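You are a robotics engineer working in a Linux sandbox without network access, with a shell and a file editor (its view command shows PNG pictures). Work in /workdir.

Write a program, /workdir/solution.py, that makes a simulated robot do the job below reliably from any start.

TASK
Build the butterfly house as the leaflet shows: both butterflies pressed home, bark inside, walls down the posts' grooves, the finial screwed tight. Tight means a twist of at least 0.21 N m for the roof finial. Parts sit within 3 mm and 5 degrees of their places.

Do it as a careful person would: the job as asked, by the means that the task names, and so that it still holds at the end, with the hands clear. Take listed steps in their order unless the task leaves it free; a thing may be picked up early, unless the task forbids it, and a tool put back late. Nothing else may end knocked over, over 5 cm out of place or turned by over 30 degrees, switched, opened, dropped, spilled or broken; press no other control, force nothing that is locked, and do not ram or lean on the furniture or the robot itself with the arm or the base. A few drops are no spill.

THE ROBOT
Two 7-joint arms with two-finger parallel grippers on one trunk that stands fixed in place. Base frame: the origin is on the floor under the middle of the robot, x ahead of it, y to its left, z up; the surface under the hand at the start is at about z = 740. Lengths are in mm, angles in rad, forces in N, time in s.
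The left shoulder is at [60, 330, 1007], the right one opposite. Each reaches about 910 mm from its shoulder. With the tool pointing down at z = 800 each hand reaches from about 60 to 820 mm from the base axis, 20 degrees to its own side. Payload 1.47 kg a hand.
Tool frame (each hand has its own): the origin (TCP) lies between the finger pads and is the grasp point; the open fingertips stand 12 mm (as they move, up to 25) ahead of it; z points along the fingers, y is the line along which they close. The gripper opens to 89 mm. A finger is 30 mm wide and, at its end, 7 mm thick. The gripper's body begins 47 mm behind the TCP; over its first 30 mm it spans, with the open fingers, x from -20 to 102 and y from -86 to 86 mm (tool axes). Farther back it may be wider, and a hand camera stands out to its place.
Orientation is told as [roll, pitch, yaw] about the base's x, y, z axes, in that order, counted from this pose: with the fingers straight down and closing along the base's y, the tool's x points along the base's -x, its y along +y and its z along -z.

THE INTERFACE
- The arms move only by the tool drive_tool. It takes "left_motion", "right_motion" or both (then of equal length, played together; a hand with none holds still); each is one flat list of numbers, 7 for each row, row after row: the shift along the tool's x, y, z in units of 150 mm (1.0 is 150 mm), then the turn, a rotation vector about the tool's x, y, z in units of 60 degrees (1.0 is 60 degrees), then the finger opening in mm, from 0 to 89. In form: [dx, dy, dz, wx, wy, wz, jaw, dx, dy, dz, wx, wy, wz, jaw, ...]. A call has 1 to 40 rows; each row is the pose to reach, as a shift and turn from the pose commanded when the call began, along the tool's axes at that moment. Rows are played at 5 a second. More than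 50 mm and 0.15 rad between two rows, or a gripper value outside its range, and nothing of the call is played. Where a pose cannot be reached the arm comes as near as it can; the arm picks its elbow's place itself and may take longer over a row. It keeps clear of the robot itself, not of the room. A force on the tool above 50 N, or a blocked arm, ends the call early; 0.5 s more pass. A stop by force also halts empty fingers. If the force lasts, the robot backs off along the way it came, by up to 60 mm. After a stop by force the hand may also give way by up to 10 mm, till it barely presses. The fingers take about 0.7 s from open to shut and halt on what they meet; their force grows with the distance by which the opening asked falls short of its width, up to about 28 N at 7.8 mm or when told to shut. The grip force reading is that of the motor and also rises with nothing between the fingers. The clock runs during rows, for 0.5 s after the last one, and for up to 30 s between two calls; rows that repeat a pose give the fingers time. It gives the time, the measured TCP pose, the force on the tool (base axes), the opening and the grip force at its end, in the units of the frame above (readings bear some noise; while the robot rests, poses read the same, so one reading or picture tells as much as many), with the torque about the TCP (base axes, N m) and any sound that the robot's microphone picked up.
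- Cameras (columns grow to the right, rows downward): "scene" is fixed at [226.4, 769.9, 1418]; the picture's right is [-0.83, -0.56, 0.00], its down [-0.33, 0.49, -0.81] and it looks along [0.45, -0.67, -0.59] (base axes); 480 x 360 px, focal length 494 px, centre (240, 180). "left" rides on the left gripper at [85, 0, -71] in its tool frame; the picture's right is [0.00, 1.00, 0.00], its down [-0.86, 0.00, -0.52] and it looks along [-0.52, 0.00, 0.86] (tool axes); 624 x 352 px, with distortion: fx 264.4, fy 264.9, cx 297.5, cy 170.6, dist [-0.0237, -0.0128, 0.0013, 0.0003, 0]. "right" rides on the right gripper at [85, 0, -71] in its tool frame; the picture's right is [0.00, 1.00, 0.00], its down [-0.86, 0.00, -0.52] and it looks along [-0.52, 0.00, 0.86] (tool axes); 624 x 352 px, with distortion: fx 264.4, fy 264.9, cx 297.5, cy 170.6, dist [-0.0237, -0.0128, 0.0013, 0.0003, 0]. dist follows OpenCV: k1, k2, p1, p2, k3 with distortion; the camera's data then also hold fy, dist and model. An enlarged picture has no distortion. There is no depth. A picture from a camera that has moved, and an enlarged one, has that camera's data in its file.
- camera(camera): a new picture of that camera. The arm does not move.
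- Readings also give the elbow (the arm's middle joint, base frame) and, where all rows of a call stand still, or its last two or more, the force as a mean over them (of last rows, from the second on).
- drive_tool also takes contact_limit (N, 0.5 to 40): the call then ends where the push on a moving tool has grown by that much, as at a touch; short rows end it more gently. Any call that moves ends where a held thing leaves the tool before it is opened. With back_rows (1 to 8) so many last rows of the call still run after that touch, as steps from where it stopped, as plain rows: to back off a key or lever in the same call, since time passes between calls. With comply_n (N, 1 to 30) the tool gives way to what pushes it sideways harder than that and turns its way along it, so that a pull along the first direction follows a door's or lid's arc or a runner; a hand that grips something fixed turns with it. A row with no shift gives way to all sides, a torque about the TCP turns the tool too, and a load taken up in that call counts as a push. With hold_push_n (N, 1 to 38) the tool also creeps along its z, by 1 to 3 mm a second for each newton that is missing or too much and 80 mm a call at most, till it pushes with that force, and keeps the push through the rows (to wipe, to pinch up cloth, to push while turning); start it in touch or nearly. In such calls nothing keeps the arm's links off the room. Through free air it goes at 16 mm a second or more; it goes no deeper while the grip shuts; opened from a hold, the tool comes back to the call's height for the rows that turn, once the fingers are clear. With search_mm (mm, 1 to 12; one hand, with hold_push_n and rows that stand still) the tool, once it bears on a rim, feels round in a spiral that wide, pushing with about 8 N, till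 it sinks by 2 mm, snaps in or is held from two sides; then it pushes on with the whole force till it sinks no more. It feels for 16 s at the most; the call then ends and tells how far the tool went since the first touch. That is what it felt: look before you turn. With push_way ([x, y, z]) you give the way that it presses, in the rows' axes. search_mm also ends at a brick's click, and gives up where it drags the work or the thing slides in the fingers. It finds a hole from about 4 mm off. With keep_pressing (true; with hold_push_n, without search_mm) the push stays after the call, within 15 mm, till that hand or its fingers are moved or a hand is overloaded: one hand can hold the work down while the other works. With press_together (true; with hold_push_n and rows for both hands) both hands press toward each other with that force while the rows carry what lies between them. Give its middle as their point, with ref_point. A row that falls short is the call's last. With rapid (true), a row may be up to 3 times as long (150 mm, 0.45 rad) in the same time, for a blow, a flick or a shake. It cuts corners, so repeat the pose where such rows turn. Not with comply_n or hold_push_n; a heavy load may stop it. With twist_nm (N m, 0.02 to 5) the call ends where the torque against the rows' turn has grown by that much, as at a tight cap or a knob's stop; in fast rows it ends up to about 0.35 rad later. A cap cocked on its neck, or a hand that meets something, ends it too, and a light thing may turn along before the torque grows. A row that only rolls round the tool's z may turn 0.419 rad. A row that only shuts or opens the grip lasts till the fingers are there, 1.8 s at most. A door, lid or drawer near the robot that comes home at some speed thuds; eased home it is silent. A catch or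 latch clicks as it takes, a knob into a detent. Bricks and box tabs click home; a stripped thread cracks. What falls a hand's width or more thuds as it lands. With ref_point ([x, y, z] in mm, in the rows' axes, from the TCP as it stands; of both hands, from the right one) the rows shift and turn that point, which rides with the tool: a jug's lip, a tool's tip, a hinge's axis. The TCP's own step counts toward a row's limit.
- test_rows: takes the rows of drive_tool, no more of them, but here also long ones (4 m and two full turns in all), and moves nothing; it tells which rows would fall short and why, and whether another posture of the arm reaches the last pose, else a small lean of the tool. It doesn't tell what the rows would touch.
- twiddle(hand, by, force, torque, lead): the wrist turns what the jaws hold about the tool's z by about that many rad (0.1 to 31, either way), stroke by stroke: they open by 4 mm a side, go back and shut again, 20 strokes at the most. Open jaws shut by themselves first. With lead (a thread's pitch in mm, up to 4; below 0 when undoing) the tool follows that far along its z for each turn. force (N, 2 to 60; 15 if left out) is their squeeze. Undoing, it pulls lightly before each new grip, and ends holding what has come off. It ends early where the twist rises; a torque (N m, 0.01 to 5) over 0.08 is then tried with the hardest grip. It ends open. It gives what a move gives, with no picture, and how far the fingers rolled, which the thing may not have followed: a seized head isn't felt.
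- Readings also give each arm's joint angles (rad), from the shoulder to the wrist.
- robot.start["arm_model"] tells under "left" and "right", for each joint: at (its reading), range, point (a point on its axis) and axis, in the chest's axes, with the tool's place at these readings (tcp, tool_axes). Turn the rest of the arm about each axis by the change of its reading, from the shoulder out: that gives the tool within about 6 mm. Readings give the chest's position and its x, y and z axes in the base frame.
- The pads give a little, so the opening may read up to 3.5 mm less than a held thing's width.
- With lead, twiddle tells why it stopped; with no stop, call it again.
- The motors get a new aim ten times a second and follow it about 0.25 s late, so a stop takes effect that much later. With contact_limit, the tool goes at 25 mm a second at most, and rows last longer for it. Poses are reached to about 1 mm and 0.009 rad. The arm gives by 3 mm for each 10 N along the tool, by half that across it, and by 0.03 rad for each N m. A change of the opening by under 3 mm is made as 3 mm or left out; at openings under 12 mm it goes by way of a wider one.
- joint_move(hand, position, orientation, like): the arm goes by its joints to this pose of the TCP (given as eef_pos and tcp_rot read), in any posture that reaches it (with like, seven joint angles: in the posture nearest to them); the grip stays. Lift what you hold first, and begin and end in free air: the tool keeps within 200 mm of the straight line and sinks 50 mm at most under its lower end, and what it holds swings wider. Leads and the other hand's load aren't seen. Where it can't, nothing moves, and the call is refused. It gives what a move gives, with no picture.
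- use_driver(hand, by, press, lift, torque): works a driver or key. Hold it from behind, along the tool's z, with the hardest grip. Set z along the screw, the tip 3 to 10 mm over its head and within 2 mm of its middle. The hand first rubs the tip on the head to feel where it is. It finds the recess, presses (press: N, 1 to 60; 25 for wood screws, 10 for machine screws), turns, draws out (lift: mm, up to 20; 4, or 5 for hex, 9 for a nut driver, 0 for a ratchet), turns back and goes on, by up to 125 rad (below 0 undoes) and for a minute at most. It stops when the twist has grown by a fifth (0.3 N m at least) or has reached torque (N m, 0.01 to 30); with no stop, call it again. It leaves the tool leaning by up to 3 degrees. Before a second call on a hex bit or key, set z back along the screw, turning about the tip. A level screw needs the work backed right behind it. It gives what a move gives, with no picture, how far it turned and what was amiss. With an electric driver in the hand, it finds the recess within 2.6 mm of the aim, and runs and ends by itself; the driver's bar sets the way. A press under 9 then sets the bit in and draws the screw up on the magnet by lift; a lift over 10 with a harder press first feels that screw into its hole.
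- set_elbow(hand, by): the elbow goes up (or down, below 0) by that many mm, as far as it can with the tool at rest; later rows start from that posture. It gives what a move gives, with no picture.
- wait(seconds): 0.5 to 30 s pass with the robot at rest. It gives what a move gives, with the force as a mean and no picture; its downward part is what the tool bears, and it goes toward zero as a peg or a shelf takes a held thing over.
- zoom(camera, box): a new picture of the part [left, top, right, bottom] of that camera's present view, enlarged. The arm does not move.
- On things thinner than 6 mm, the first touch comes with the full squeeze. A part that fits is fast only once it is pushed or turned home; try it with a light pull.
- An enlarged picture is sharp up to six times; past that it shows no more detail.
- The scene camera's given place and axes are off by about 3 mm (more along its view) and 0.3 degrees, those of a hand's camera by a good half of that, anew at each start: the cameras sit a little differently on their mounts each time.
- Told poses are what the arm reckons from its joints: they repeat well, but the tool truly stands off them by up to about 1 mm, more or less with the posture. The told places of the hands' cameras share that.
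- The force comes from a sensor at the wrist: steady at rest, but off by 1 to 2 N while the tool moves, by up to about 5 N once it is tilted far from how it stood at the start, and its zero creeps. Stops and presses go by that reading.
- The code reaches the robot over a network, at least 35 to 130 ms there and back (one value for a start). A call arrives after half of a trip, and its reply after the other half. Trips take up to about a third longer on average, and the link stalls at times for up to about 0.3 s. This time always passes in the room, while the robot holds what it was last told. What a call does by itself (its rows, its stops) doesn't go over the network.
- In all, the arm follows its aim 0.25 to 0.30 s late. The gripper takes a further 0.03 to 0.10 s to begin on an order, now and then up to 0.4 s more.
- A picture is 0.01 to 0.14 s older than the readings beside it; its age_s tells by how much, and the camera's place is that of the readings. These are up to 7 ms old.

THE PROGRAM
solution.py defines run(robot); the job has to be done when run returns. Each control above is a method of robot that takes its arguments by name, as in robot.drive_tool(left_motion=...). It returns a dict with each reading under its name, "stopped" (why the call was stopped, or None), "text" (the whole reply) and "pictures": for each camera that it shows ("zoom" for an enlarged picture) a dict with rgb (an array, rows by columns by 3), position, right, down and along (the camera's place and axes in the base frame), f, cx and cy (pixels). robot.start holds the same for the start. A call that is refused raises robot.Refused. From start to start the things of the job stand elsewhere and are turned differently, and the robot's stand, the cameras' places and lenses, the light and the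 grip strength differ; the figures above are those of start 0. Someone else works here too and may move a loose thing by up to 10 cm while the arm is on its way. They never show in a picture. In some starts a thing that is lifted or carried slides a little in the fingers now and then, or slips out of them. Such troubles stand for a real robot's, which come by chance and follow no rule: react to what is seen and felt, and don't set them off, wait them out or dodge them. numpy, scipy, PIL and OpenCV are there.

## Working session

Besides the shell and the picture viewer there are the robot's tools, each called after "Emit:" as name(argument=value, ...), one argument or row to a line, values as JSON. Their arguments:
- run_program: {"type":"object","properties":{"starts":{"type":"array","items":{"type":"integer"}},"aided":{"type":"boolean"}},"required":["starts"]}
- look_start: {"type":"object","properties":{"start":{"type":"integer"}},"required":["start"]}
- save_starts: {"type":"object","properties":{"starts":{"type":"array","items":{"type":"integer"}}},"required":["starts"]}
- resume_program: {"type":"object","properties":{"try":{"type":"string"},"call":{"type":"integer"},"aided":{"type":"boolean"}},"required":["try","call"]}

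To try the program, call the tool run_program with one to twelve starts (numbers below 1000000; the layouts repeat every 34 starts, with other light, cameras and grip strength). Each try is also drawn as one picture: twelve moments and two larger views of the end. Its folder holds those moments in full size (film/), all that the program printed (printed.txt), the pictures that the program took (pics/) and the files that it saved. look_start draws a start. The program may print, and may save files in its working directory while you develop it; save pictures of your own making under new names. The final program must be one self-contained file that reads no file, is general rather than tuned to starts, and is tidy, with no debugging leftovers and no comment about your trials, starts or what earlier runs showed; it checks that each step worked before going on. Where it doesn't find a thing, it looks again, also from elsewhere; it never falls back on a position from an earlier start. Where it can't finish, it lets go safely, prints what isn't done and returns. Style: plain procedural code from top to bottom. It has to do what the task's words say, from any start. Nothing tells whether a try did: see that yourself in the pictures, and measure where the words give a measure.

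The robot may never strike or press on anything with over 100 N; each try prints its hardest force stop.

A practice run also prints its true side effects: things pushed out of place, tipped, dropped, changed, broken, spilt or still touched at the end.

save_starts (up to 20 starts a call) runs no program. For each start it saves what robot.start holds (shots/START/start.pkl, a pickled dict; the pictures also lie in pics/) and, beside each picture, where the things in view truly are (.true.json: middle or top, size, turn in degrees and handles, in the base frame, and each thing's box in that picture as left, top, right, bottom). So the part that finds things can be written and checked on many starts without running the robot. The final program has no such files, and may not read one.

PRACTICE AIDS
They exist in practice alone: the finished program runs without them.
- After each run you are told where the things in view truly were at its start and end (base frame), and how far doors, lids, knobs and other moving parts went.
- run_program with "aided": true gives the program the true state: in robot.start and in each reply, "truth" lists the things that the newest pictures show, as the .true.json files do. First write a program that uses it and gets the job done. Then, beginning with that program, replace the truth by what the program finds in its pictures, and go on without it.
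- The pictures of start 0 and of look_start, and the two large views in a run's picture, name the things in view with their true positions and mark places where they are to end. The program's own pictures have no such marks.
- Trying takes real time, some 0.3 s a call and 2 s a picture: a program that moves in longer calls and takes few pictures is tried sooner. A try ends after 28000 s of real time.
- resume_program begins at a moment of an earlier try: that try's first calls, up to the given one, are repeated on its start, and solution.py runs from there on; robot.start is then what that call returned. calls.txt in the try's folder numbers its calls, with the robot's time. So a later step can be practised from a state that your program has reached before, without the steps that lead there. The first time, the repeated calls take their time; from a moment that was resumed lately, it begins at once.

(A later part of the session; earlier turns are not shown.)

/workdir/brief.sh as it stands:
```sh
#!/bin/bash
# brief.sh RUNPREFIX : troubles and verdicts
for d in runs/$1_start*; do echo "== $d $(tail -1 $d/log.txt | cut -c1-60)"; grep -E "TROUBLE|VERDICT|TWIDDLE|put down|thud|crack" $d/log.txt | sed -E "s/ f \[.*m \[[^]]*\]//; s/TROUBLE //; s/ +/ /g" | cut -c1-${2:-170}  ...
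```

Emit:
run_program(
  starts=[16,17,18,19,20,21,22,23,24,25,26,27],
  aided=true,
)

```text
start 16: the program ran to its end; ended at 1495 s after 1118 calls; force stops 0; side effects: none; picture: runs/025_start16/film.png
truly, at the start (base frame, mm): butterfly house floor middle [558.0, 62.0, 862.0], turned 101.0 degrees; grooved corner post middle [513.0, 351.0, 829.0], turned 91.0 degrees; grooved corner post middle [514.0, 301.0, 829.0], turned 91.0 degrees; grooved corner post middle [515.0, 251.0, 829.0], turned -179.0 degrees; grooved corner post middle [515.0, 201.0, 829.0], turned -179.0 degrees; plain back wall middle [811.0, 360.0, 821.0], turned -101.0 degrees; one-slot side wall middle [713.0, 378.0, 821.0], turned -101.0 degrees; one-slot side wall middle [792.0, 258.0, 821.0], turned -101.0 degrees; three-slot front wall middle [694.0, 276.0, 821.0], turned -101.0 degrees; bark strip middle [529.0, -146.0, 810.0], turned -88.0 degrees; bark strip middle [531.0, -196.0, 810.0], turned -88.0 degrees; butterfly house roof middle [776.0, -145.0, 774.0], turned 105.0 degrees; copper nectar cup middle [731.0, -359.0, 754.0], turned 152.0 degrees; roof finial middle [640.0, -83.0, 754.0], turned -179.0 degrees; orange stem butterfly middle [613.0, -191.0, 752.0], turned 73.0 degrees; blue stem butterfly middle [453.0, -261.0, 752.0], turned -113.0 degrees
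truly, at the end (base frame, mm): butterfly house floor middle [519.0, 23.0, 862.0], turned -91.0 degrees; grooved corner post middle [596.0, -23.0, 830.0], turned 89.0 degrees; grooved corner post middle [506.0, -21.0, 829.0], turned -1.0 degrees; grooved corner post middle [508.0, 69.0, 829.0], turned -91.0 degrees; grooved corner post middle [598.0, 67.0, 829.0], turned 179.0 degrees; one-slot side wall middle [553.0, 68.0, 835.0], turned 179.0 degrees; one-slot side wall middle [551.0, -22.0, 835.0], turned 179.0 degrees; three-slot front wall middle [507.0, 23.0, 835.0], turned -91.0 degrees; bark strip middle [551.0, 4.0, 810.0], turned -91.0 degrees; bark strip middle [552.0, 41.0, 810.0], turned -91.0 degrees; butterfly house roof middle [552.0, 22.0, 937.0], turned 179.0 degrees; copper nectar cup middle [454.0, 25.0, 762.0], turned 138.0 degrees; roof finial middle [552.0, 23.0, 992.0], turned -172.0 degrees; orange stem butterfly middle [447.0, 77.0, 779.0], turned -91.0 degrees; blue stem butterfly middle [445.0, -27.0, 779.0], turned -91.0 degrees; post rack middle [513.0, 276.0, 750.0], turned -90.0 degrees
the arm stopped on its way; trying again
the finial slipped out of the fingers; trying again
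The butterfly house is built.

start 17: the program ran to its end; ended at 1316 s after 1209 calls; force stops 0; side effects: none; picture: runs/025_start17/film.png
truly, at the start (base frame, mm): butterfly house floor middle [697.0, 123.0, 862.0], turned 61.0 degrees; grooved corner post middle [476.0, 300.0, 829.0], turned 88.0 degrees; grooved corner post middle [474.0, 250.0, 829.0], turned 88.0 degrees; grooved corner post middle [472.0, 200.0, 829.0], turned 178.0 degrees; grooved corner post middle [471.0, 150.0, 829.0], turned 178.0 degrees; plain back wall middle [833.0, 410.0, 821.0], turned -93.0 degrees; one-slot side wall middle [733.0, 415.0, 821.0], turned -93.0 degrees; one-slot side wall middle [828.0, 306.0, 821.0], turned -93.0 degrees; three-slot front wall middle [728.0, 311.0, 821.0], turned -93.0 degrees; bark strip middle [514.0, -77.0, 810.0], turned -84.0 degrees; bark strip middle [520.0, -126.0, 810.0], turned -84.0 degrees; butterfly house roof middle [676.0, -131.0, 774.0], turned 84.0 degrees; copper nectar cup middle [770.0, -314.0, 754.0], turned 9.0 degrees; roof finial middle [629.0, -271.0, 754.0], turned 79.0 degrees; orange stem butterfly middle [499.0, 38.0, 752.0], turned -147.0 degrees; blue stem butterfly middle [642.0, -336.0, 752.0], turned 63.0 degrees
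truly, at the end (base frame, mm): butterfly house floor middle [625.0, 159.0, 862.0], turned 90.0 degrees; grooved corner post middle [637.0, 113.0, 829.0], turned 90.0 degrees; grooved corner post middle [547.0, 204.0, 829.0], turned -90.0 degrees; grooved corner post middle [651.0, 267.0, 763.0], turned 178.0 degrees; grooved corner post middle [547.0, 114.0, 829.0], turned 1.0 degrees; plain back wall middle [833.0, 410.0, 821.0], turned -93.0 degrees; one-slot side wall middle [733.0, 415.0, 821.0], turned -93.0 degrees; one-slot side wall middle [828.0, 306.0, 821.0], turned -93.0 degrees; three-slot front wall middle [728.0, 311.0, 821.0], turned -93.0 degrees; bark strip middle [592.0, 178.0, 810.0], turned -90.0 degrees; bark strip middle [592.0, 140.0, 810.0], turned -90.0 degrees; butterfly house roof middle [676.0, -131.0, 774.0], turned 84.0 degrees; copper nectar cup middle [690.0, 159.0, 762.0], turned 35.0 degrees; roof finial middle [629.0, -271.0, 754.0], turned 80.0 degrees; orange stem butterfly middle [698.0, 107.0, 779.0], turned 90.0 degrees; blue stem butterfly middle [698.0, 211.0, 779.0], turned 90.0 degrees
the arm stopped on its way; trying again
the bark slipped out of the fingers; trying again
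the arm stopped on its way; trying again
the post slipped out of the fingers; trying again
the post could not be lined up; trying again
the post could not be lined up; trying again
no part can be brought to its seat; trying again
no part can be brought to its seat; trying again
no part can be brought to its seat; trying again
no part can be brought to its seat; trying again
no part can be brought to its seat; trying again
no part can be brought to its seat; trying again
no part can be brought to its seat; trying again
no part can be brought to its seat; trying again
Not done: post, side wall, side wall, back wall, front wall, roof, finial

start 18: the program ran to its end; ended at 1435 s after 1069 calls; force stops 0; side effects: none; picture: runs/025_start18/film.png
truly, at the start (base frame, mm): butterfly house floor middle [616.0, 124.0, 862.0], turned 85.0 degrees; grooved corner post middle [488.0, 396.0, 829.0], turned 124.0 degrees; grooved corner post middle [516.0, 354.0, 829.0], turned 124.0 degrees; grooved corner post middle [543.0, 312.0, 829.0], turned -146.0 degrees; grooved corner post middle [571.0, 271.0, 829.0], turned -146.0 degrees; plain back wall middle [768.0, 424.0, 821.0], turned -73.0 degrees; one-slot side wall middle [672.0, 395.0, 821.0], turned -73.0 degrees; one-slot side wall middle [799.0, 325.0, 821.0], turned -73.0 degrees; three-slot front wall middle [703.0, 296.0, 821.0], turned -73.0 degrees; bark strip middle [464.0, -81.0, 810.0], turned -79.0 degrees; bark strip middle [473.0, -130.0, 810.0], turned -79.0 degrees; butterfly house roof middle [712.0, -72.0, 774.0], turned -84.0 degrees; copper nectar cup middle [760.0, -187.0, 754.0], turned -172.0 degrees; roof finial middle [586.0, -21.0, 754.0], turned -107.0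 degrees; orange stem butterfly middle [640.0, -353.0, 752.0], turned -152.0 degrees; blue stem butterfly middle [623.0, -210.0, 752.0], turned -54.0 degrees
truly, at the end (base frame, mm): butterfly house floor middle [564.0, 116.0, 862.0], turned 90.0 degrees; grooved corner post middle [486.0, 161.0, 829.0], turned -91.0 degrees; grooved corner post middle [486.0, 71.0, 829.0], turned 0.0 degrees; grooved corner post middle [576.0, 162.0, 829.0], turned -179.0 degrees; grooved corner post middle [577.0, 72.0, 829.0], turned 90.0 degrees; plain back wall middle [486.0, 116.0, 835.0], turned -90.0 degrees; one-slot side wall middle [532.0, 71.0, 835.0], turned 0.0 degrees; one-slot side wall middle [531.0, 161.0, 835.0], turned -180.0 degrees; bark strip middle [531.0, 135.0, 810.0], turned -90.0 degrees; butterfly house roof middle [531.0, 117.0, 937.0], turned -90.0 degrees; copper nectar cup middle [629.0, 117.0, 762.0], turned -146.0 degrees; roof finial middle [531.0, 116.0, 992.0], turned -171.0 degrees; orange stem butterfly middle [637.0, 65.0, 779.0], turned 90.0 degrees; blue stem butterfly middle [637.0, 169.0, 779.0], turned 90.0 degrees; post rack middle [529.0, 333.0, 750.0], turned -57.0 degrees
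The butterfly house is built.

start 19: the program ran to its end; ended at 1457 s after 1103 calls; force stops 0; side effects: none; picture: runs/025_start19/film.png
truly, at the start (base frame, mm): butterfly house floor middle [692.0, 168.0, 862.0], turned 95.0 degrees; grooved corner post middle [495.0, 426.0, 829.0], turned 106.0 degrees; grooved corner post middle [509.0, 378.0, 829.0], turned 106.0 degrees; grooved corner post middle [522.0, 330.0, 829.0], turned -164.0 degrees; grooved corner post middle [536.0, 281.0, 829.0], turned -164.0 degrees; plain back wall middle [721.0, 433.0, 821.0], turned -85.0 degrees; one-slot side wall middle [622.0, 425.0, 821.0], turned -85.0 degrees; one-slot side wall middle [730.0, 330.0, 821.0], turned -85.0 degrees; three-slot front wall middle [630.0, 321.0, 821.0], turned -85.0 degrees; bark strip middle [496.0, 26.0, 810.0], turned -89.0 degrees; bark strip middle [497.0, -24.0, 810.0], turned -89.0 degrees; butterfly house roof middle [702.0, -79.0, 774.0], turned -151.0 degrees; copper nectar cup middle [770.0, -280.0, 754.0], turned -54.0 degrees; roof finial middle [605.0, -222.0, 754.0], turned 83.0 degrees; orange stem butterfly middle [518.0, 215.0, 752.0], turned 4.0 degrees; blue stem butterfly middle [589.0, -306.0, 752.0], turned 13.0 degrees
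truly, at the end (base frame, mm): butterfly house floor middle [558.0, 146.0, 862.0], turned -90.0 degrees; grooved corner post middle [636.0, 101.0, 829.0], turned 90.0 degrees; grooved corner post middle [546.0, 101.0, 829.0], turned 0.0 degrees; grooved corner post middle [545.0, 191.0, 829.0], turned -90.0 degrees; grooved corner post middle [636.0, 191.0, 829.0], turned -180.0 degrees; one-slot side wall middle [591.0, 191.0, 835.0], turned -180.0 degrees; one-slot side wall middle [591.0, 101.0, 835.0], turned 0.0 degrees; three-slot front wall middle [546.0, 146.0, 835.0], turned -90.0 degrees; bark strip middle [590.0, 165.0, 810.0], turned 91.0 degrees; bark strip middle [591.0, 127.0, 810.0], turned -89.0 degrees; butterfly house roof middle [591.0, 146.0, 937.0], turned -180.0 degrees; copper nectar cup middle [493.0, 146.0, 762.0], turned -34.0 degrees; roof finial middle [591.0, 146.0, 992.0], turned -135.0 degrees; orange stem butterfly middle [485.0, 197.0, 779.0], turned -90.0 degrees; blue stem butterfly middle [485.0, 93.0, 779.0], turned -90.0 degrees; post rack middle [515.0, 353.0, 750.0], turned -74.0 degrees
no part can be brought to its seat; trying again
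The butterfly house is built.

start 20: the program ran to its end; ended at 1415 s after 1002 calls; force stops 0; side effects: none; picture: runs/025_start20/film.png
truly, at the start (base frame, mm): butterfly house floor middle [652.0, 50.0, 862.0], turned -90.0 degrees; grooved corner post middle [481.0, 340.0, 829.0], turned 122.0 degrees; grooved corner post middle [508.0, 298.0, 829.0], turned 122.0 degrees; grooved corner post middle [535.0, 256.0, 829.0], turned -148.0 degrees; grooved corner post middle [561.0, 213.0, 829.0], turned -148.0 degrees; plain back wall middle [792.0, 337.0, 821.0], turned -93.0 degrees; one-slot side wall middle [692.0, 343.0, 821.0], turned -93.0 degrees; one-slot side wall middle [787.0, 234.0, 821.0], turned -93.0 degrees; three-slot front wall middle [687.0, 239.0, 821.0], turned -93.0 degrees; bark strip middle [509.0, -137.0, 810.0], turned -88.0 degrees; bark strip middle [511.0, -187.0, 810.0], turned -88.0 degrees; butterfly house roof middle [659.0, -135.0, 774.0], turned -84.0 degrees; copper nectar cup middle [439.0, -233.0, 754.0], turned 179.0 degrees; roof finial middle [751.0, -272.0, 754.0], turned -173.0 degrees; orange stem butterfly middle [683.0, -320.0, 752.0], turned -2.0 degrees; blue stem butterfly middle [633.0, -314.0, 752.0], turned -76.0 degrees
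truly, at the end (base frame, mm): butterfly house floor middle [518.0, 55.0, 862.0], turned -90.0 degrees; grooved corner post middle [596.0, 9.0, 829.0], turned 90.0 degrees; grooved corner post middle [506.0, 10.0, 829.0], turned 0.0 degrees; grooved corner post middle [597.0, 99.0, 829.0], turned 179.0 degrees; grooved corner post middle [507.0, 100.0, 829.0], turned -90.0 degrees; one-slot side wall middle [551.0, 99.0, 835.0], turned 179.0 degrees; one-slot side wall middle [551.0, 9.0, 835.0], turned 0.0 degrees; three-slot front wall middle [506.0, 55.0, 835.0], turned -91.0 degrees; bark strip middle [551.0, 35.0, 810.0], turned 90.0 degrees; bark strip middle [552.0, 73.0, 810.0], turned -90.0 degrees; butterfly house roof middle [551.0, 54.0, 937.0], turned -91.0 degrees; copper nectar cup middle [454.0, 55.0, 762.0], turned 126.0 degrees; roof finial middle [551.0, 54.0, 992.0], turned 23.0 degrees; orange stem butterfly middle [446.0, 107.0, 779.0], turned -90.0 degrees; blue stem butterfly middle [445.0, 3.0, 779.0], turned -90.0 degrees; post rack middle [521.0, 277.0, 750.0], turned -58.0 degrees
The butterfly house is built.

start 21: the program ran to its end; ended at 1487 s after 1044 calls; force stops 0; side effects: none; picture: runs/025_start21/film.png
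truly, at the start (base frame, mm): butterfly house floor middle [677.0, 98.0, 862.0], turned -106.0 degrees; grooved corner post middle [495.0, 388.0, 829.0], turned 103.0 degrees; grooved corner post middle [506.0, 339.0, 829.0], turned 103.0 degrees; grooved corner post middle [517.0, 291.0, 829.0], turned -167.0 degrees; grooved corner post middle [528.0, 242.0, 829.0], turned -167.0 degrees; plain back wall middle [784.0, 369.0, 821.0], turned -104.0 degrees; one-slot side wall middle [686.0, 393.0, 821.0], turned -104.0 degrees; one-slot side wall middle [759.0, 268.0, 821.0], turned -104.0 degrees; three-slot front wall middle [662.0, 292.0, 821.0], turned -104.0 degrees; bark strip middle [510.0, -65.0, 810.0], turned -90.0 degrees; bark strip middle [510.0, -115.0, 810.0], turned -90.0 degrees; butterfly house roof middle [660.0, -108.0, 774.0], turned 77.0 degrees; copper nectar cup middle [537.0, -325.0, 754.0], turned -174.0 degrees; roof finial middle [499.0, 74.0, 754.0], turned 82.0 degrees; orange stem butterfly middle [711.0, -285.0, 752.0], turned -170.0 degrees; blue stem butterfly middle [599.0, -310.0, 752.0], turned 25.0 degrees
truly, at the end (base frame, mm): butterfly house floor middle [565.0, 100.0, 862.0], turned 91.0 degrees; grooved corner post middle [487.0, 54.0, 829.0], turned 1.0 degrees; grooved corner post middle [486.0, 143.0, 829.0], turned -90.0 degrees; grooved corner post middle [576.0, 145.0, 829.0], turned -179.0 degrees; grooved corner post middle [578.0, 55.0, 829.0], turned 90.0 degrees; plain back wall middle [486.0, 99.0, 835.0], turned -89.0 degrees; one-slot side wall middle [532.0, 55.0, 835.0], turned 1.0 degrees; one-slot side wall middle [531.0, 144.0, 835.0], turned -179.0 degrees; bark strip middle [531.0, 118.0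, 810.0], turned -89.0 degrees; butterfly house roof middle [532.0, 99.0, 937.0], turned 91.0 degrees; copper nectar cup middle [629.0, 100.0, 762.0], turned 75.0 degrees; roof finial middle [532.0, 99.0, 992.0], turned 154.0 degrees; orange stem butterfly middle [638.0, 49.0, 779.0], turned 91.0 degrees; blue stem butterfly middle [637.0, 153.0, 779.0], turned 93.0 degrees; post rack middle [511.0, 315.0, 750.0], turned -77.0 degrees
no part can be brought to its seat; trying again
The butterfly house is built.

start 22: the program ran to its end; ended at 1516 s after 1080 calls; force stops 0; side effects: none; picture: runs/025_start22/film.png
truly, at the start (base frame, mm): butterfly house floor middle [711.0, -39.0, 862.0], turned -162.0 degrees; grooved corner post middle [604.0, 350.0, 829.0], turned 99.0 degrees; grooved corner post middle [611.0, 301.0, 829.0], turned 99.0 degrees; grooved corner post middle [619.0, 251.0, 829.0], turned -171.0 degrees; grooved corner post middle [626.0, 202.0, 829.0], turned -171.0 degrees; plain back wall middle [818.0, 318.0, 821.0], turned -70.0 degrees; one-slot side wall middle [725.0, 283.0, 821.0], turned -70.0 degrees; one-slot side wall middle [855.0, 220.0, 821.0], turned -70.0 degrees; three-slot front wall middle [761.0, 186.0, 821.0], turned -70.0 degrees; bark strip middle [510.0, -165.0, 810.0], turned -90.0 degrees; bark strip middle [510.0, -215.0, 810.0], turned -90.0 degrees; butterfly house roof middle [723.0, -326.0, 774.0], turned -137.0 degrees; copper nectar cup middle [436.0, -258.0, 754.0], turned -81.0 degrees; roof finial middle [573.0, -414.0, 754.0], turned -159.0 degrees; orange stem butterfly middle [494.0, -449.0, 752.0], turned -31.0 degrees; blue stem butterfly middle [474.0, -118.0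, 752.0], turned 160.0 degrees
truly, at the end (base frame, mm): butterfly house floor middle [567.0, 9.0, 862.0], turned 89.0 degrees; grooved corner post middle [489.0, -35.0, 829.0], turned -1.0 degrees; grooved corner post middle [578.0, -36.0, 829.0], turned 89.0 degrees; grooved corner post middle [580.0, 54.0, 829.0], turned 179.0 degrees; grooved corner post middle [489.0, 55.0, 829.0], turned -90.0 degrees; plain back wall middle [489.0, 10.0, 835.0], turned -91.0 degrees; one-slot side wall middle [534.0, -35.0, 835.0], turned -1.0 degrees; one-slot side wall middle [535.0, 55.0, 835.0], turned 179.0 degrees; bark strip middle [534.0, -9.0, 810.0], turned -91.0 degrees; bark strip middle [534.0, 29.0, 810.0], turned -91.0 degrees; butterfly house roof middle [534.0, 9.0, 937.0], turned -91.0 degrees; copper nectar cup middle [632.0, 9.0, 762.0], turned -142.0 degrees; roof finial middle [534.0, 10.0, 992.0], turned 98.0 degrees; orange stem butterfly middle [639.0, -43.0, 779.0], turned 90.0 degrees; blue stem butterfly middle [641.0, 60.0, 779.0], turned 91.0 degrees
The butterfly house is built.

start 23: the program ran to its end; ended at 1522 s after 1041 calls; force stops 0; side effects: none; picture: runs/025_start23/film.png
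truly, at the start (base frame, mm): butterfly house floor middle [660.0, 148.0, 862.0], turned 80.0 degrees; grooved corner post middle [475.0, 395.0, 829.0], turned 80.0 degrees; grooved corner post middle [467.0, 346.0, 829.0], turned 80.0 degrees; grooved corner post middle [458.0, 297.0, 829.0], turned 170.0 degrees; grooved corner post middle [450.0, 248.0, 829.0], turned 170.0 degrees; plain back wall middle [783.0, 424.0, 821.0], turned -88.0 degrees; one-slot side wall middle [683.0, 420.0, 821.0], turned -88.0 degrees; one-slot side wall middle [787.0, 320.0, 821.0], turned -88.0 degrees; three-slot front wall middle [687.0, 316.0, 821.0], turned -88.0 degrees; bark strip middle [510.0, -13.0, 810.0], turned -93.0 degrees; bark strip middle [507.0, -63.0, 810.0], turned -93.0 degrees; butterfly house roof middle [715.0, -92.0, 774.0], turned 3.0 degrees; copper nectar cup middle [687.0, -322.0, 754.0], turned -76.0 degrees; roof finial middle [591.0, -69.0, 754.0], turned -26.0 degrees; orange stem butterfly middle [610.0, -260.0, 752.0], turned -85.0 degrees; blue stem butterfly middle [783.0, -219.0, 752.0], turned -56.0 degrees
truly, at the end (base frame, mm): butterfly house floor middle [564.0, 116.0, 862.0], turned 90.0 degrees; grooved corner post middle [577.0, 71.0, 829.0], turned 90.0 degrees; grooved corner post middle [486.0, 72.0, 829.0], turned 0.0 degrees; grooved corner post middle [487.0, 162.0, 829.0], turned -90.0 degrees; grooved corner post middle [577.0, 161.0, 829.0], turned -179.0 degrees; plain back wall middle [486.0, 117.0, 835.0], turned -90.0 degrees; one-slot side wall middle [532.0, 72.0, 835.0], turned -1.0 degrees; one-slot side wall middle [532.0, 161.0, 835.0], turned 180.0 degrees; bark strip middle [532.0, 136.0, 810.0],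 turned 90.0 degrees; butterfly house roof middle [531.0, 116.0, 937.0], turned -1.0 degrees; copper nectar cup middle [630.0, 116.0, 762.0], turned 125.0 degrees; roof finial middle [531.0, 116.0, 992.0], turned 26.0 degrees; orange stem butterfly middle [637.0, 64.0, 779.0], turned 90.0 degrees; blue stem butterfly middle [638.0, 168.0, 779.0], turned 90.0 degrees; post rack middle [462.0, 322.0, 750.0], turned -100.0 degrees
The butterfly house is built.

start 24: the program ran to its end; ended at 1510 s after 1046 calls; force stops 0; side effects: none; picture: runs/025_start24/film.png
truly, at the start (base frame, mm): butterfly house floor middle [633.0, 74.0, 862.0], turned -90.0 degrees; grooved corner post middle [598.0, 414.0, 829.0], turned 76.0 degrees; grooved corner post middle [586.0, 365.0, 829.0], turned 76.0 degrees; grooved corner post middle [574.0, 317.0, 829.0], turned 166.0 degrees; grooved corner post middle [562.0, 268.0, 829.0], turned 166.0 degrees; plain back wall middle [780.0, 388.0, 821.0], turned -63.0 degrees; one-slot side wall middle [692.0, 342.0, 821.0], turned -63.0 degrees; one-slot side wall middle [828.0, 295.0, 821.0], turned -63.0 degrees; three-slot front wall middle [740.0, 249.0, 821.0], turned -63.0 degrees; bark strip middle [539.0, -47.0, 810.0], turned -87.0 degrees; bark strip middle [541.0, -97.0, 810.0], turned -87.0 degrees; butterfly house roof middle [696.0, -93.0, 774.0], turned -89.0 degrees; copper nectar cup middle [642.0, -238.0, 754.0], turned -6.0 degrees; roof finial middle [775.0, -202.0, 754.0], turned 60.0 degrees; orange stem butterfly middle [491.0, -340.0, 752.0], turned -61.0 degrees; blue stem butterfly middle [556.0, -338.0, 752.0], turned 107.0 degrees
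truly, at the end (base frame, mm): butterfly house floor middle [558.0, 103.0, 862.0], turned -90.0 degrees; grooved corner post middle [636.0, 58.0, 829.0], turned 90.0 degrees; grooved corner post middle [546.0, 57.0, 829.0], turned 1.0 degrees; grooved corner post middle [545.0, 147.0, 829.0], turned -89.0 degrees; grooved corner post middle [635.0, 148.0, 829.0], turned -180.0 degrees; one-slot side wall middle [590.0, 148.0, 835.0], turned -180.0 degrees; one-slot side wall middle [592.0, 58.0, 835.0], turned 1.0 degrees; three-slot front wall middle [546.0, 102.0, 835.0], turned -89.0 degrees; bark strip middle [591.0, 84.0, 810.0], turned -90.0 degrees; bark strip middle [591.0, 122.0, 810.0], turned -90.0 degrees; butterfly house roof middle [590.0, 103.0, 937.0], turned -179.0 degrees; copper nectar cup middle [493.0, 102.0, 762.0], turned -18.0 degrees; roof finial middle [591.0, 103.0, 992.0], turned -44.0 degrees; orange stem butterfly middle [484.0, 154.0, 779.0], turned -89.0 degrees; blue stem butterfly middle [485.0, 50.0, 779.0], turned -90.0 degrees; post rack middle [579.0, 341.0, 750.0], turned -104.0 degrees
The butterfly house is built.

start 25: the program ran to its end; ended at 1557 s after 1100 calls; force stops 1, the hardest at 50 N; side effects: none; picture: runs/025_start25/film.png
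truly, at the start (base frame, mm): butterfly house floor middle [608.0, 91.0, 862.0], turned -90.0 degrees; grooved corner post middle [569.0, 422.0, 829.0], turned 66.0 degrees; grooved corner post middle [548.0, 377.0, 829.0], turned 66.0 degrees; grooved corner post middle [528.0, 331.0, 829.0], turned 156.0 degrees; grooved corner post middle [507.0, 285.0, 829.0], turned 156.0 degrees; plain back wall middle [812.0, 360.0, 821.0], turned -85.0 degrees; one-slot side wall middle [713.0, 351.0, 821.0], turned -85.0 degrees; one-slot side wall middle [822.0, 257.0, 821.0], turned -85.0 degrees; three-slot front wall middle [722.0, 247.0, 821.0], turned -85.0 degrees; bark strip middle [510.0, -115.0, 810.0], turned -90.0 degrees; bark strip middle [510.0, -165.0, 810.0], turned -90.0 degrees; butterfly house roof middle [645.0, -98.0, 774.0], turned -95.0 degrees; copper nectar cup middle [632.0, -246.0, 754.0], turned 175.0 degrees; roof finial middle [715.0, -355.0, 754.0], turned 136.0 degrees; orange stem butterfly middle [433.0, -114.0, 752.0], turned 2.0 degrees; blue stem butterfly middle [544.0, -365.0, 752.0], turned 56.0 degrees
truly, at the end (base frame, mm): butterfly house floor middle [521.0, 121.0, 862.0], turned -90.0 degrees; grooved corner post middle [599.0, 75.0, 829.0], turned 89.0 degrees; grooved corner post middle [508.0, 76.0, 829.0], turned -1.0 degrees; grooved corner post middle [599.0, 165.0, 829.0], turned -179.0 degrees; grooved corner post middle [509.0, 166.0, 829.0], turned -90.0 degrees; one-slot side wall middle [554.0, 165.0, 835.0], turned -1.0 degrees; one-slot side wall middle [554.0, 75.0, 835.0], turned -1.0 degrees; three-slot front wall middle [509.0, 120.0, 835.0], turned -91.0 degrees; bark strip middle [554.0, 140.0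, 810.0], turned -90.0 degrees; butterfly house roof middle [554.0, 121.0, 937.0], turned -91.0 degrees; copper nectar cup middle [456.0, 121.0, 762.0], turned 132.0 degrees; roof finial middle [554.0, 120.0, 992.0], turned -64.0 degrees; orange stem butterfly middle [448.0, 173.0, 779.0], turned -90.0 degrees; blue stem butterfly middle [447.0, 69.0, 779.0], turned -90.0 degrees; post rack middle [538.0, 354.0, 750.0], turned -114.0 degrees
the bark has to be brought to its place anew; trying again
The butterfly house is built.

start 26: the program ran to its end; ended at 1474 s after 1073 calls; force stops 0; side effects: none; picture: runs/025_start26/film.png
truly, at the start (base frame, mm): butterfly house floor middle [683.0, 62.0, 862.0], turned 89.0 degrees; grooved corner post middle [558.0, 436.0, 829.0], turned 99.0 degrees; grooved corner post middle [565.0, 386.0, 829.0], turned 99.0 degrees; grooved corner post middle [573.0, 337.0, 829.0], turned -171.0 degrees; grooved corner post middle [580.0, 287.0, 829.0], turned -171.0 degrees; plain back wall middle [783.0, 321.0, 821.0], turned -103.0 degrees; one-slot side wall middle [685.0, 343.0, 821.0], turned -103.0 degrees; one-slot side wall middle [760.0, 220.0, 821.0], turned -103.0 degrees; three-slot front wall middle [662.0, 242.0, 821.0], turned -103.0 degrees; bark strip middle [510.0, -115.0, 810.0], turned -90.0 degrees; bark strip middle [510.0, -165.0, 810.0], turned -90.0 degrees; butterfly house roof middle [732.0, -218.0, 774.0], turned 95.0 degrees; copper nectar cup middle [662.0, -101.0, 754.0], turned -100.0 degrees; roof finial middle [595.0, -61.0, 754.0], turned 148.0 degrees; orange stem butterfly middle [455.0, -426.0, 752.0], turned 120.0 degrees; blue stem butterfly middle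 [458.0, -2.0, 752.0], turned -6.0 degrees
truly, at the end (base frame, mm): butterfly house floor middle [564.0, 89.0, 862.0], turned 69.0 degrees; grooved corner post middle [559.0, 43.0, 829.0], turned 70.0 degrees; grooved corner post middle [475.0, 75.0, 829.0], turned -21.0 degrees; grooved corner post middle [591.0, 127.0, 829.0], turned 159.0 degrees; grooved corner post middle [507.0, 159.0, 829.0], turned -111.0 degrees; plain back wall middle [491.0, 117.0, 835.0], turned -111.0 degrees; one-slot side wall middle [517.0, 59.0, 835.0], turned 159.0 degrees; one-slot side wall middle [549.0, 143.0, 835.0], turned 159.0 degrees; bark strip middle [526.0, 84.0, 810.0], turned -111.0 degrees; butterfly house roof middle [533.0, 101.0, 937.0], turned 69.0 degrees; roof finial middle [533.0, 101.0, 992.0], turned 60.0 degrees; orange stem butterfly middle [614.0, 15.0, 779.0], turned 69.0 degrees; blue stem butterfly middle [650.0, 112.0, 779.0], turned 72.0 degrees; post rack middle [567.0, 361.0, 750.0], turned -81.0 degrees
The butterfly house is built.

start 27: the program ran to its end; ended at 1500 s after 1096 calls; force stops 0; side effects: none; picture: runs/025_start27/film.png
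truly, at the start (base frame, mm): butterfly house floor middle [661.0, -46.0, 862.0], turned 69.0 degrees; grooved corner post middle [525.0, 310.0, 829.0], turned 114.0 degrees; grooved corner post middle [545.0, 264.0, 829.0], turned 114.0 degrees; grooved corner post middle [566.0, 218.0, 829.0], turned -156.0 degrees; grooved corner post middle [586.0, 172.0, 829.0], turned -156.0 degrees; plain back wall middle [850.0, 245.0, 821.0], turned -98.0 degrees; one-slot side wall middle [751.0, 259.0, 821.0], turned -98.0 degrees; one-slot side wall middle [835.0, 142.0, 821.0], turned -98.0 degrees; three-slot front wall middle [736.0, 156.0, 821.0], turned -98.0 degrees; bark strip middle [475.0, -153.0, 810.0], turned -87.0 degrees; bark strip middle [478.0, -203.0, 810.0], turned -87.0 degrees; butterfly house roof middle [661.0, -261.0, 774.0], turned -91.0 degrees; copper nectar cup middle [458.0, -403.0, 754.0], turned 80.0 degrees; roof finial middle [687.0, -407.0, 754.0], turned -104.0 degrees; orange stem butterfly middle [546.0, -431.0, 752.0], turned 57.0 degrees; blue stem butterfly middle [530.0, -341.0, 764.0], turned 160.0 degrees
truly, at the end (base frame, mm): butterfly house floor middle [565.0, 8.0, 862.0], turned 90.0 degrees; grooved corner post middle [487.0, -37.0, 829.0], turned 0.0 degrees; grooved corner post middle [577.0, -37.0, 830.0], turned 90.0 degrees; grooved corner post middle [578.0, 53.0, 829.0], turned 180.0 degrees; grooved corner post middle [488.0, 53.0, 829.0], turned -90.0 degrees; one-slot side wall middle [532.0, -37.0, 835.0], turned 0.0 degrees; one-slot side wall middle [533.0, 53.0, 835.0], turned 180.0 degrees; bark strip middle [532.0, 27.0, 810.0], turned -90.0 degrees; bark strip middle [532.0, -10.0, 810.0],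 turned -90.0 degrees; butterfly house roof middle [532.0, 8.0, 937.0], turned -91.0 degrees; copper nectar cup middle [631.0, 8.0, 762.0], turned 24.0 degrees; roof finial middle [532.0, 8.0, 992.0], turned 170.0 degrees; orange stem butterfly middle [638.0, -44.0, 779.0], turned 89.0 degrees; blue stem butterfly middle [638.0, 60.0, 779.0], turned 90.0 degrees
The butterfly house is built.
```

```bash
cd /workdir
./brief.sh 025 140 9 | grep -v TWIDDLE; grep -h TWIDDLE runs/025*/log.txt | awk '{printf "%s ", $4}'
```

```text
== runs/025_start16 1494.6 NOTE end []
1145.9 the arm stopped on its way
1145.9 the finial slipped out of the fingers
1494.6 VERDICT seen 15 of 15; off: []
== runs/025_start17 1315.7 NOTE end ['back wall', 'side wall', 'bark rack', 'pos
 638.7 #511 drive {'contact_limit': 10} l at [598.2 217.1 944.6] gap 0.0 the held thing left the tool; the commanded {'heard': 'thud'}
 639.9 the arm stopped on its way
 639.9 the bark slipped out of the fingers
 806.9 #683 drive {'contact_limit': 10} l at [649.8 330.3 995.9] gap 0.0 the held thing left the tool; the commanded {'heard': 'thud'}
 809.5 the arm stopped on its way
 809.5 the post slipped out of the fingers
 888.8 the post could not be lined up
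 985.6 the post could not be lined up
1032.1 no part can be brought to its seat
== runs/025_start18 1434.5 NOTE end []
1434.5 VERDICT seen 15 of 15; off: []
== runs/025_start19 1456.6 NOTE end []
 534.5 no part can be brought to its seat
1456.6 VERDICT seen 15 of 15; off: []
== runs/025_start20 1414.5 NOTE end []
1414.5 VERDICT seen 15 of 15; off: []
== runs/025_start21 1486.9 NOTE end []
 549.6 no part can be brought to its seat
1486.9 VERDICT seen 15 of 15; off: []
== runs/025_start22 1516.0 NOTE end []
1516.0 VERDICT seen 15 of 15; off: []
== runs/025_start23 1521.9 NOTE end []
1521.9 VERDICT seen 15 of 15; off: []
== runs/025_start24 1509.2 NOTE end []
1509.2 VERDICT seen 15 of 15; off: []
== runs/025_start25 1556.9 NOTE end []
 515.6 the bark has to be brought to its place anew
1556.9 VERDICT seen 15 of 15; off: []
== runs/025_start26 1473.5 NOTE end []
1473.5 VERDICT seen 15 of 15; off: []
== runs/025_start27 1499.4 NOTE end []
 326.7 NOTE put down blue butterfly
1499.4 VERDICT seen 15 of 15; off: []
0.270 0.330 0.300 0.310 0.270 0.300 0.330 0.320 0.290 0.280 0.290 
```

```bash
cd /workdir && wc -l src/*.py && ls runs | tail -20
```

```text
   338 src/a_shapes.py
   302 src/b_arms.py
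   192 src/c_fit.py
   242 src/d_robot.py
   366 src/e_find.py
   254 src/f_plan.py
   328 src/g_hands.py
   295 src/h_build.py
  2317 total
022_start12
022_start13
022_start14
022_start15
022_start6
022_start7
023_start7
024_start7
025_start16
025_start17
025_start18
025_start19
025_start20
025_start21
025_start22
025_start23
025_start24
025_start25
025_start26
025_start27
```

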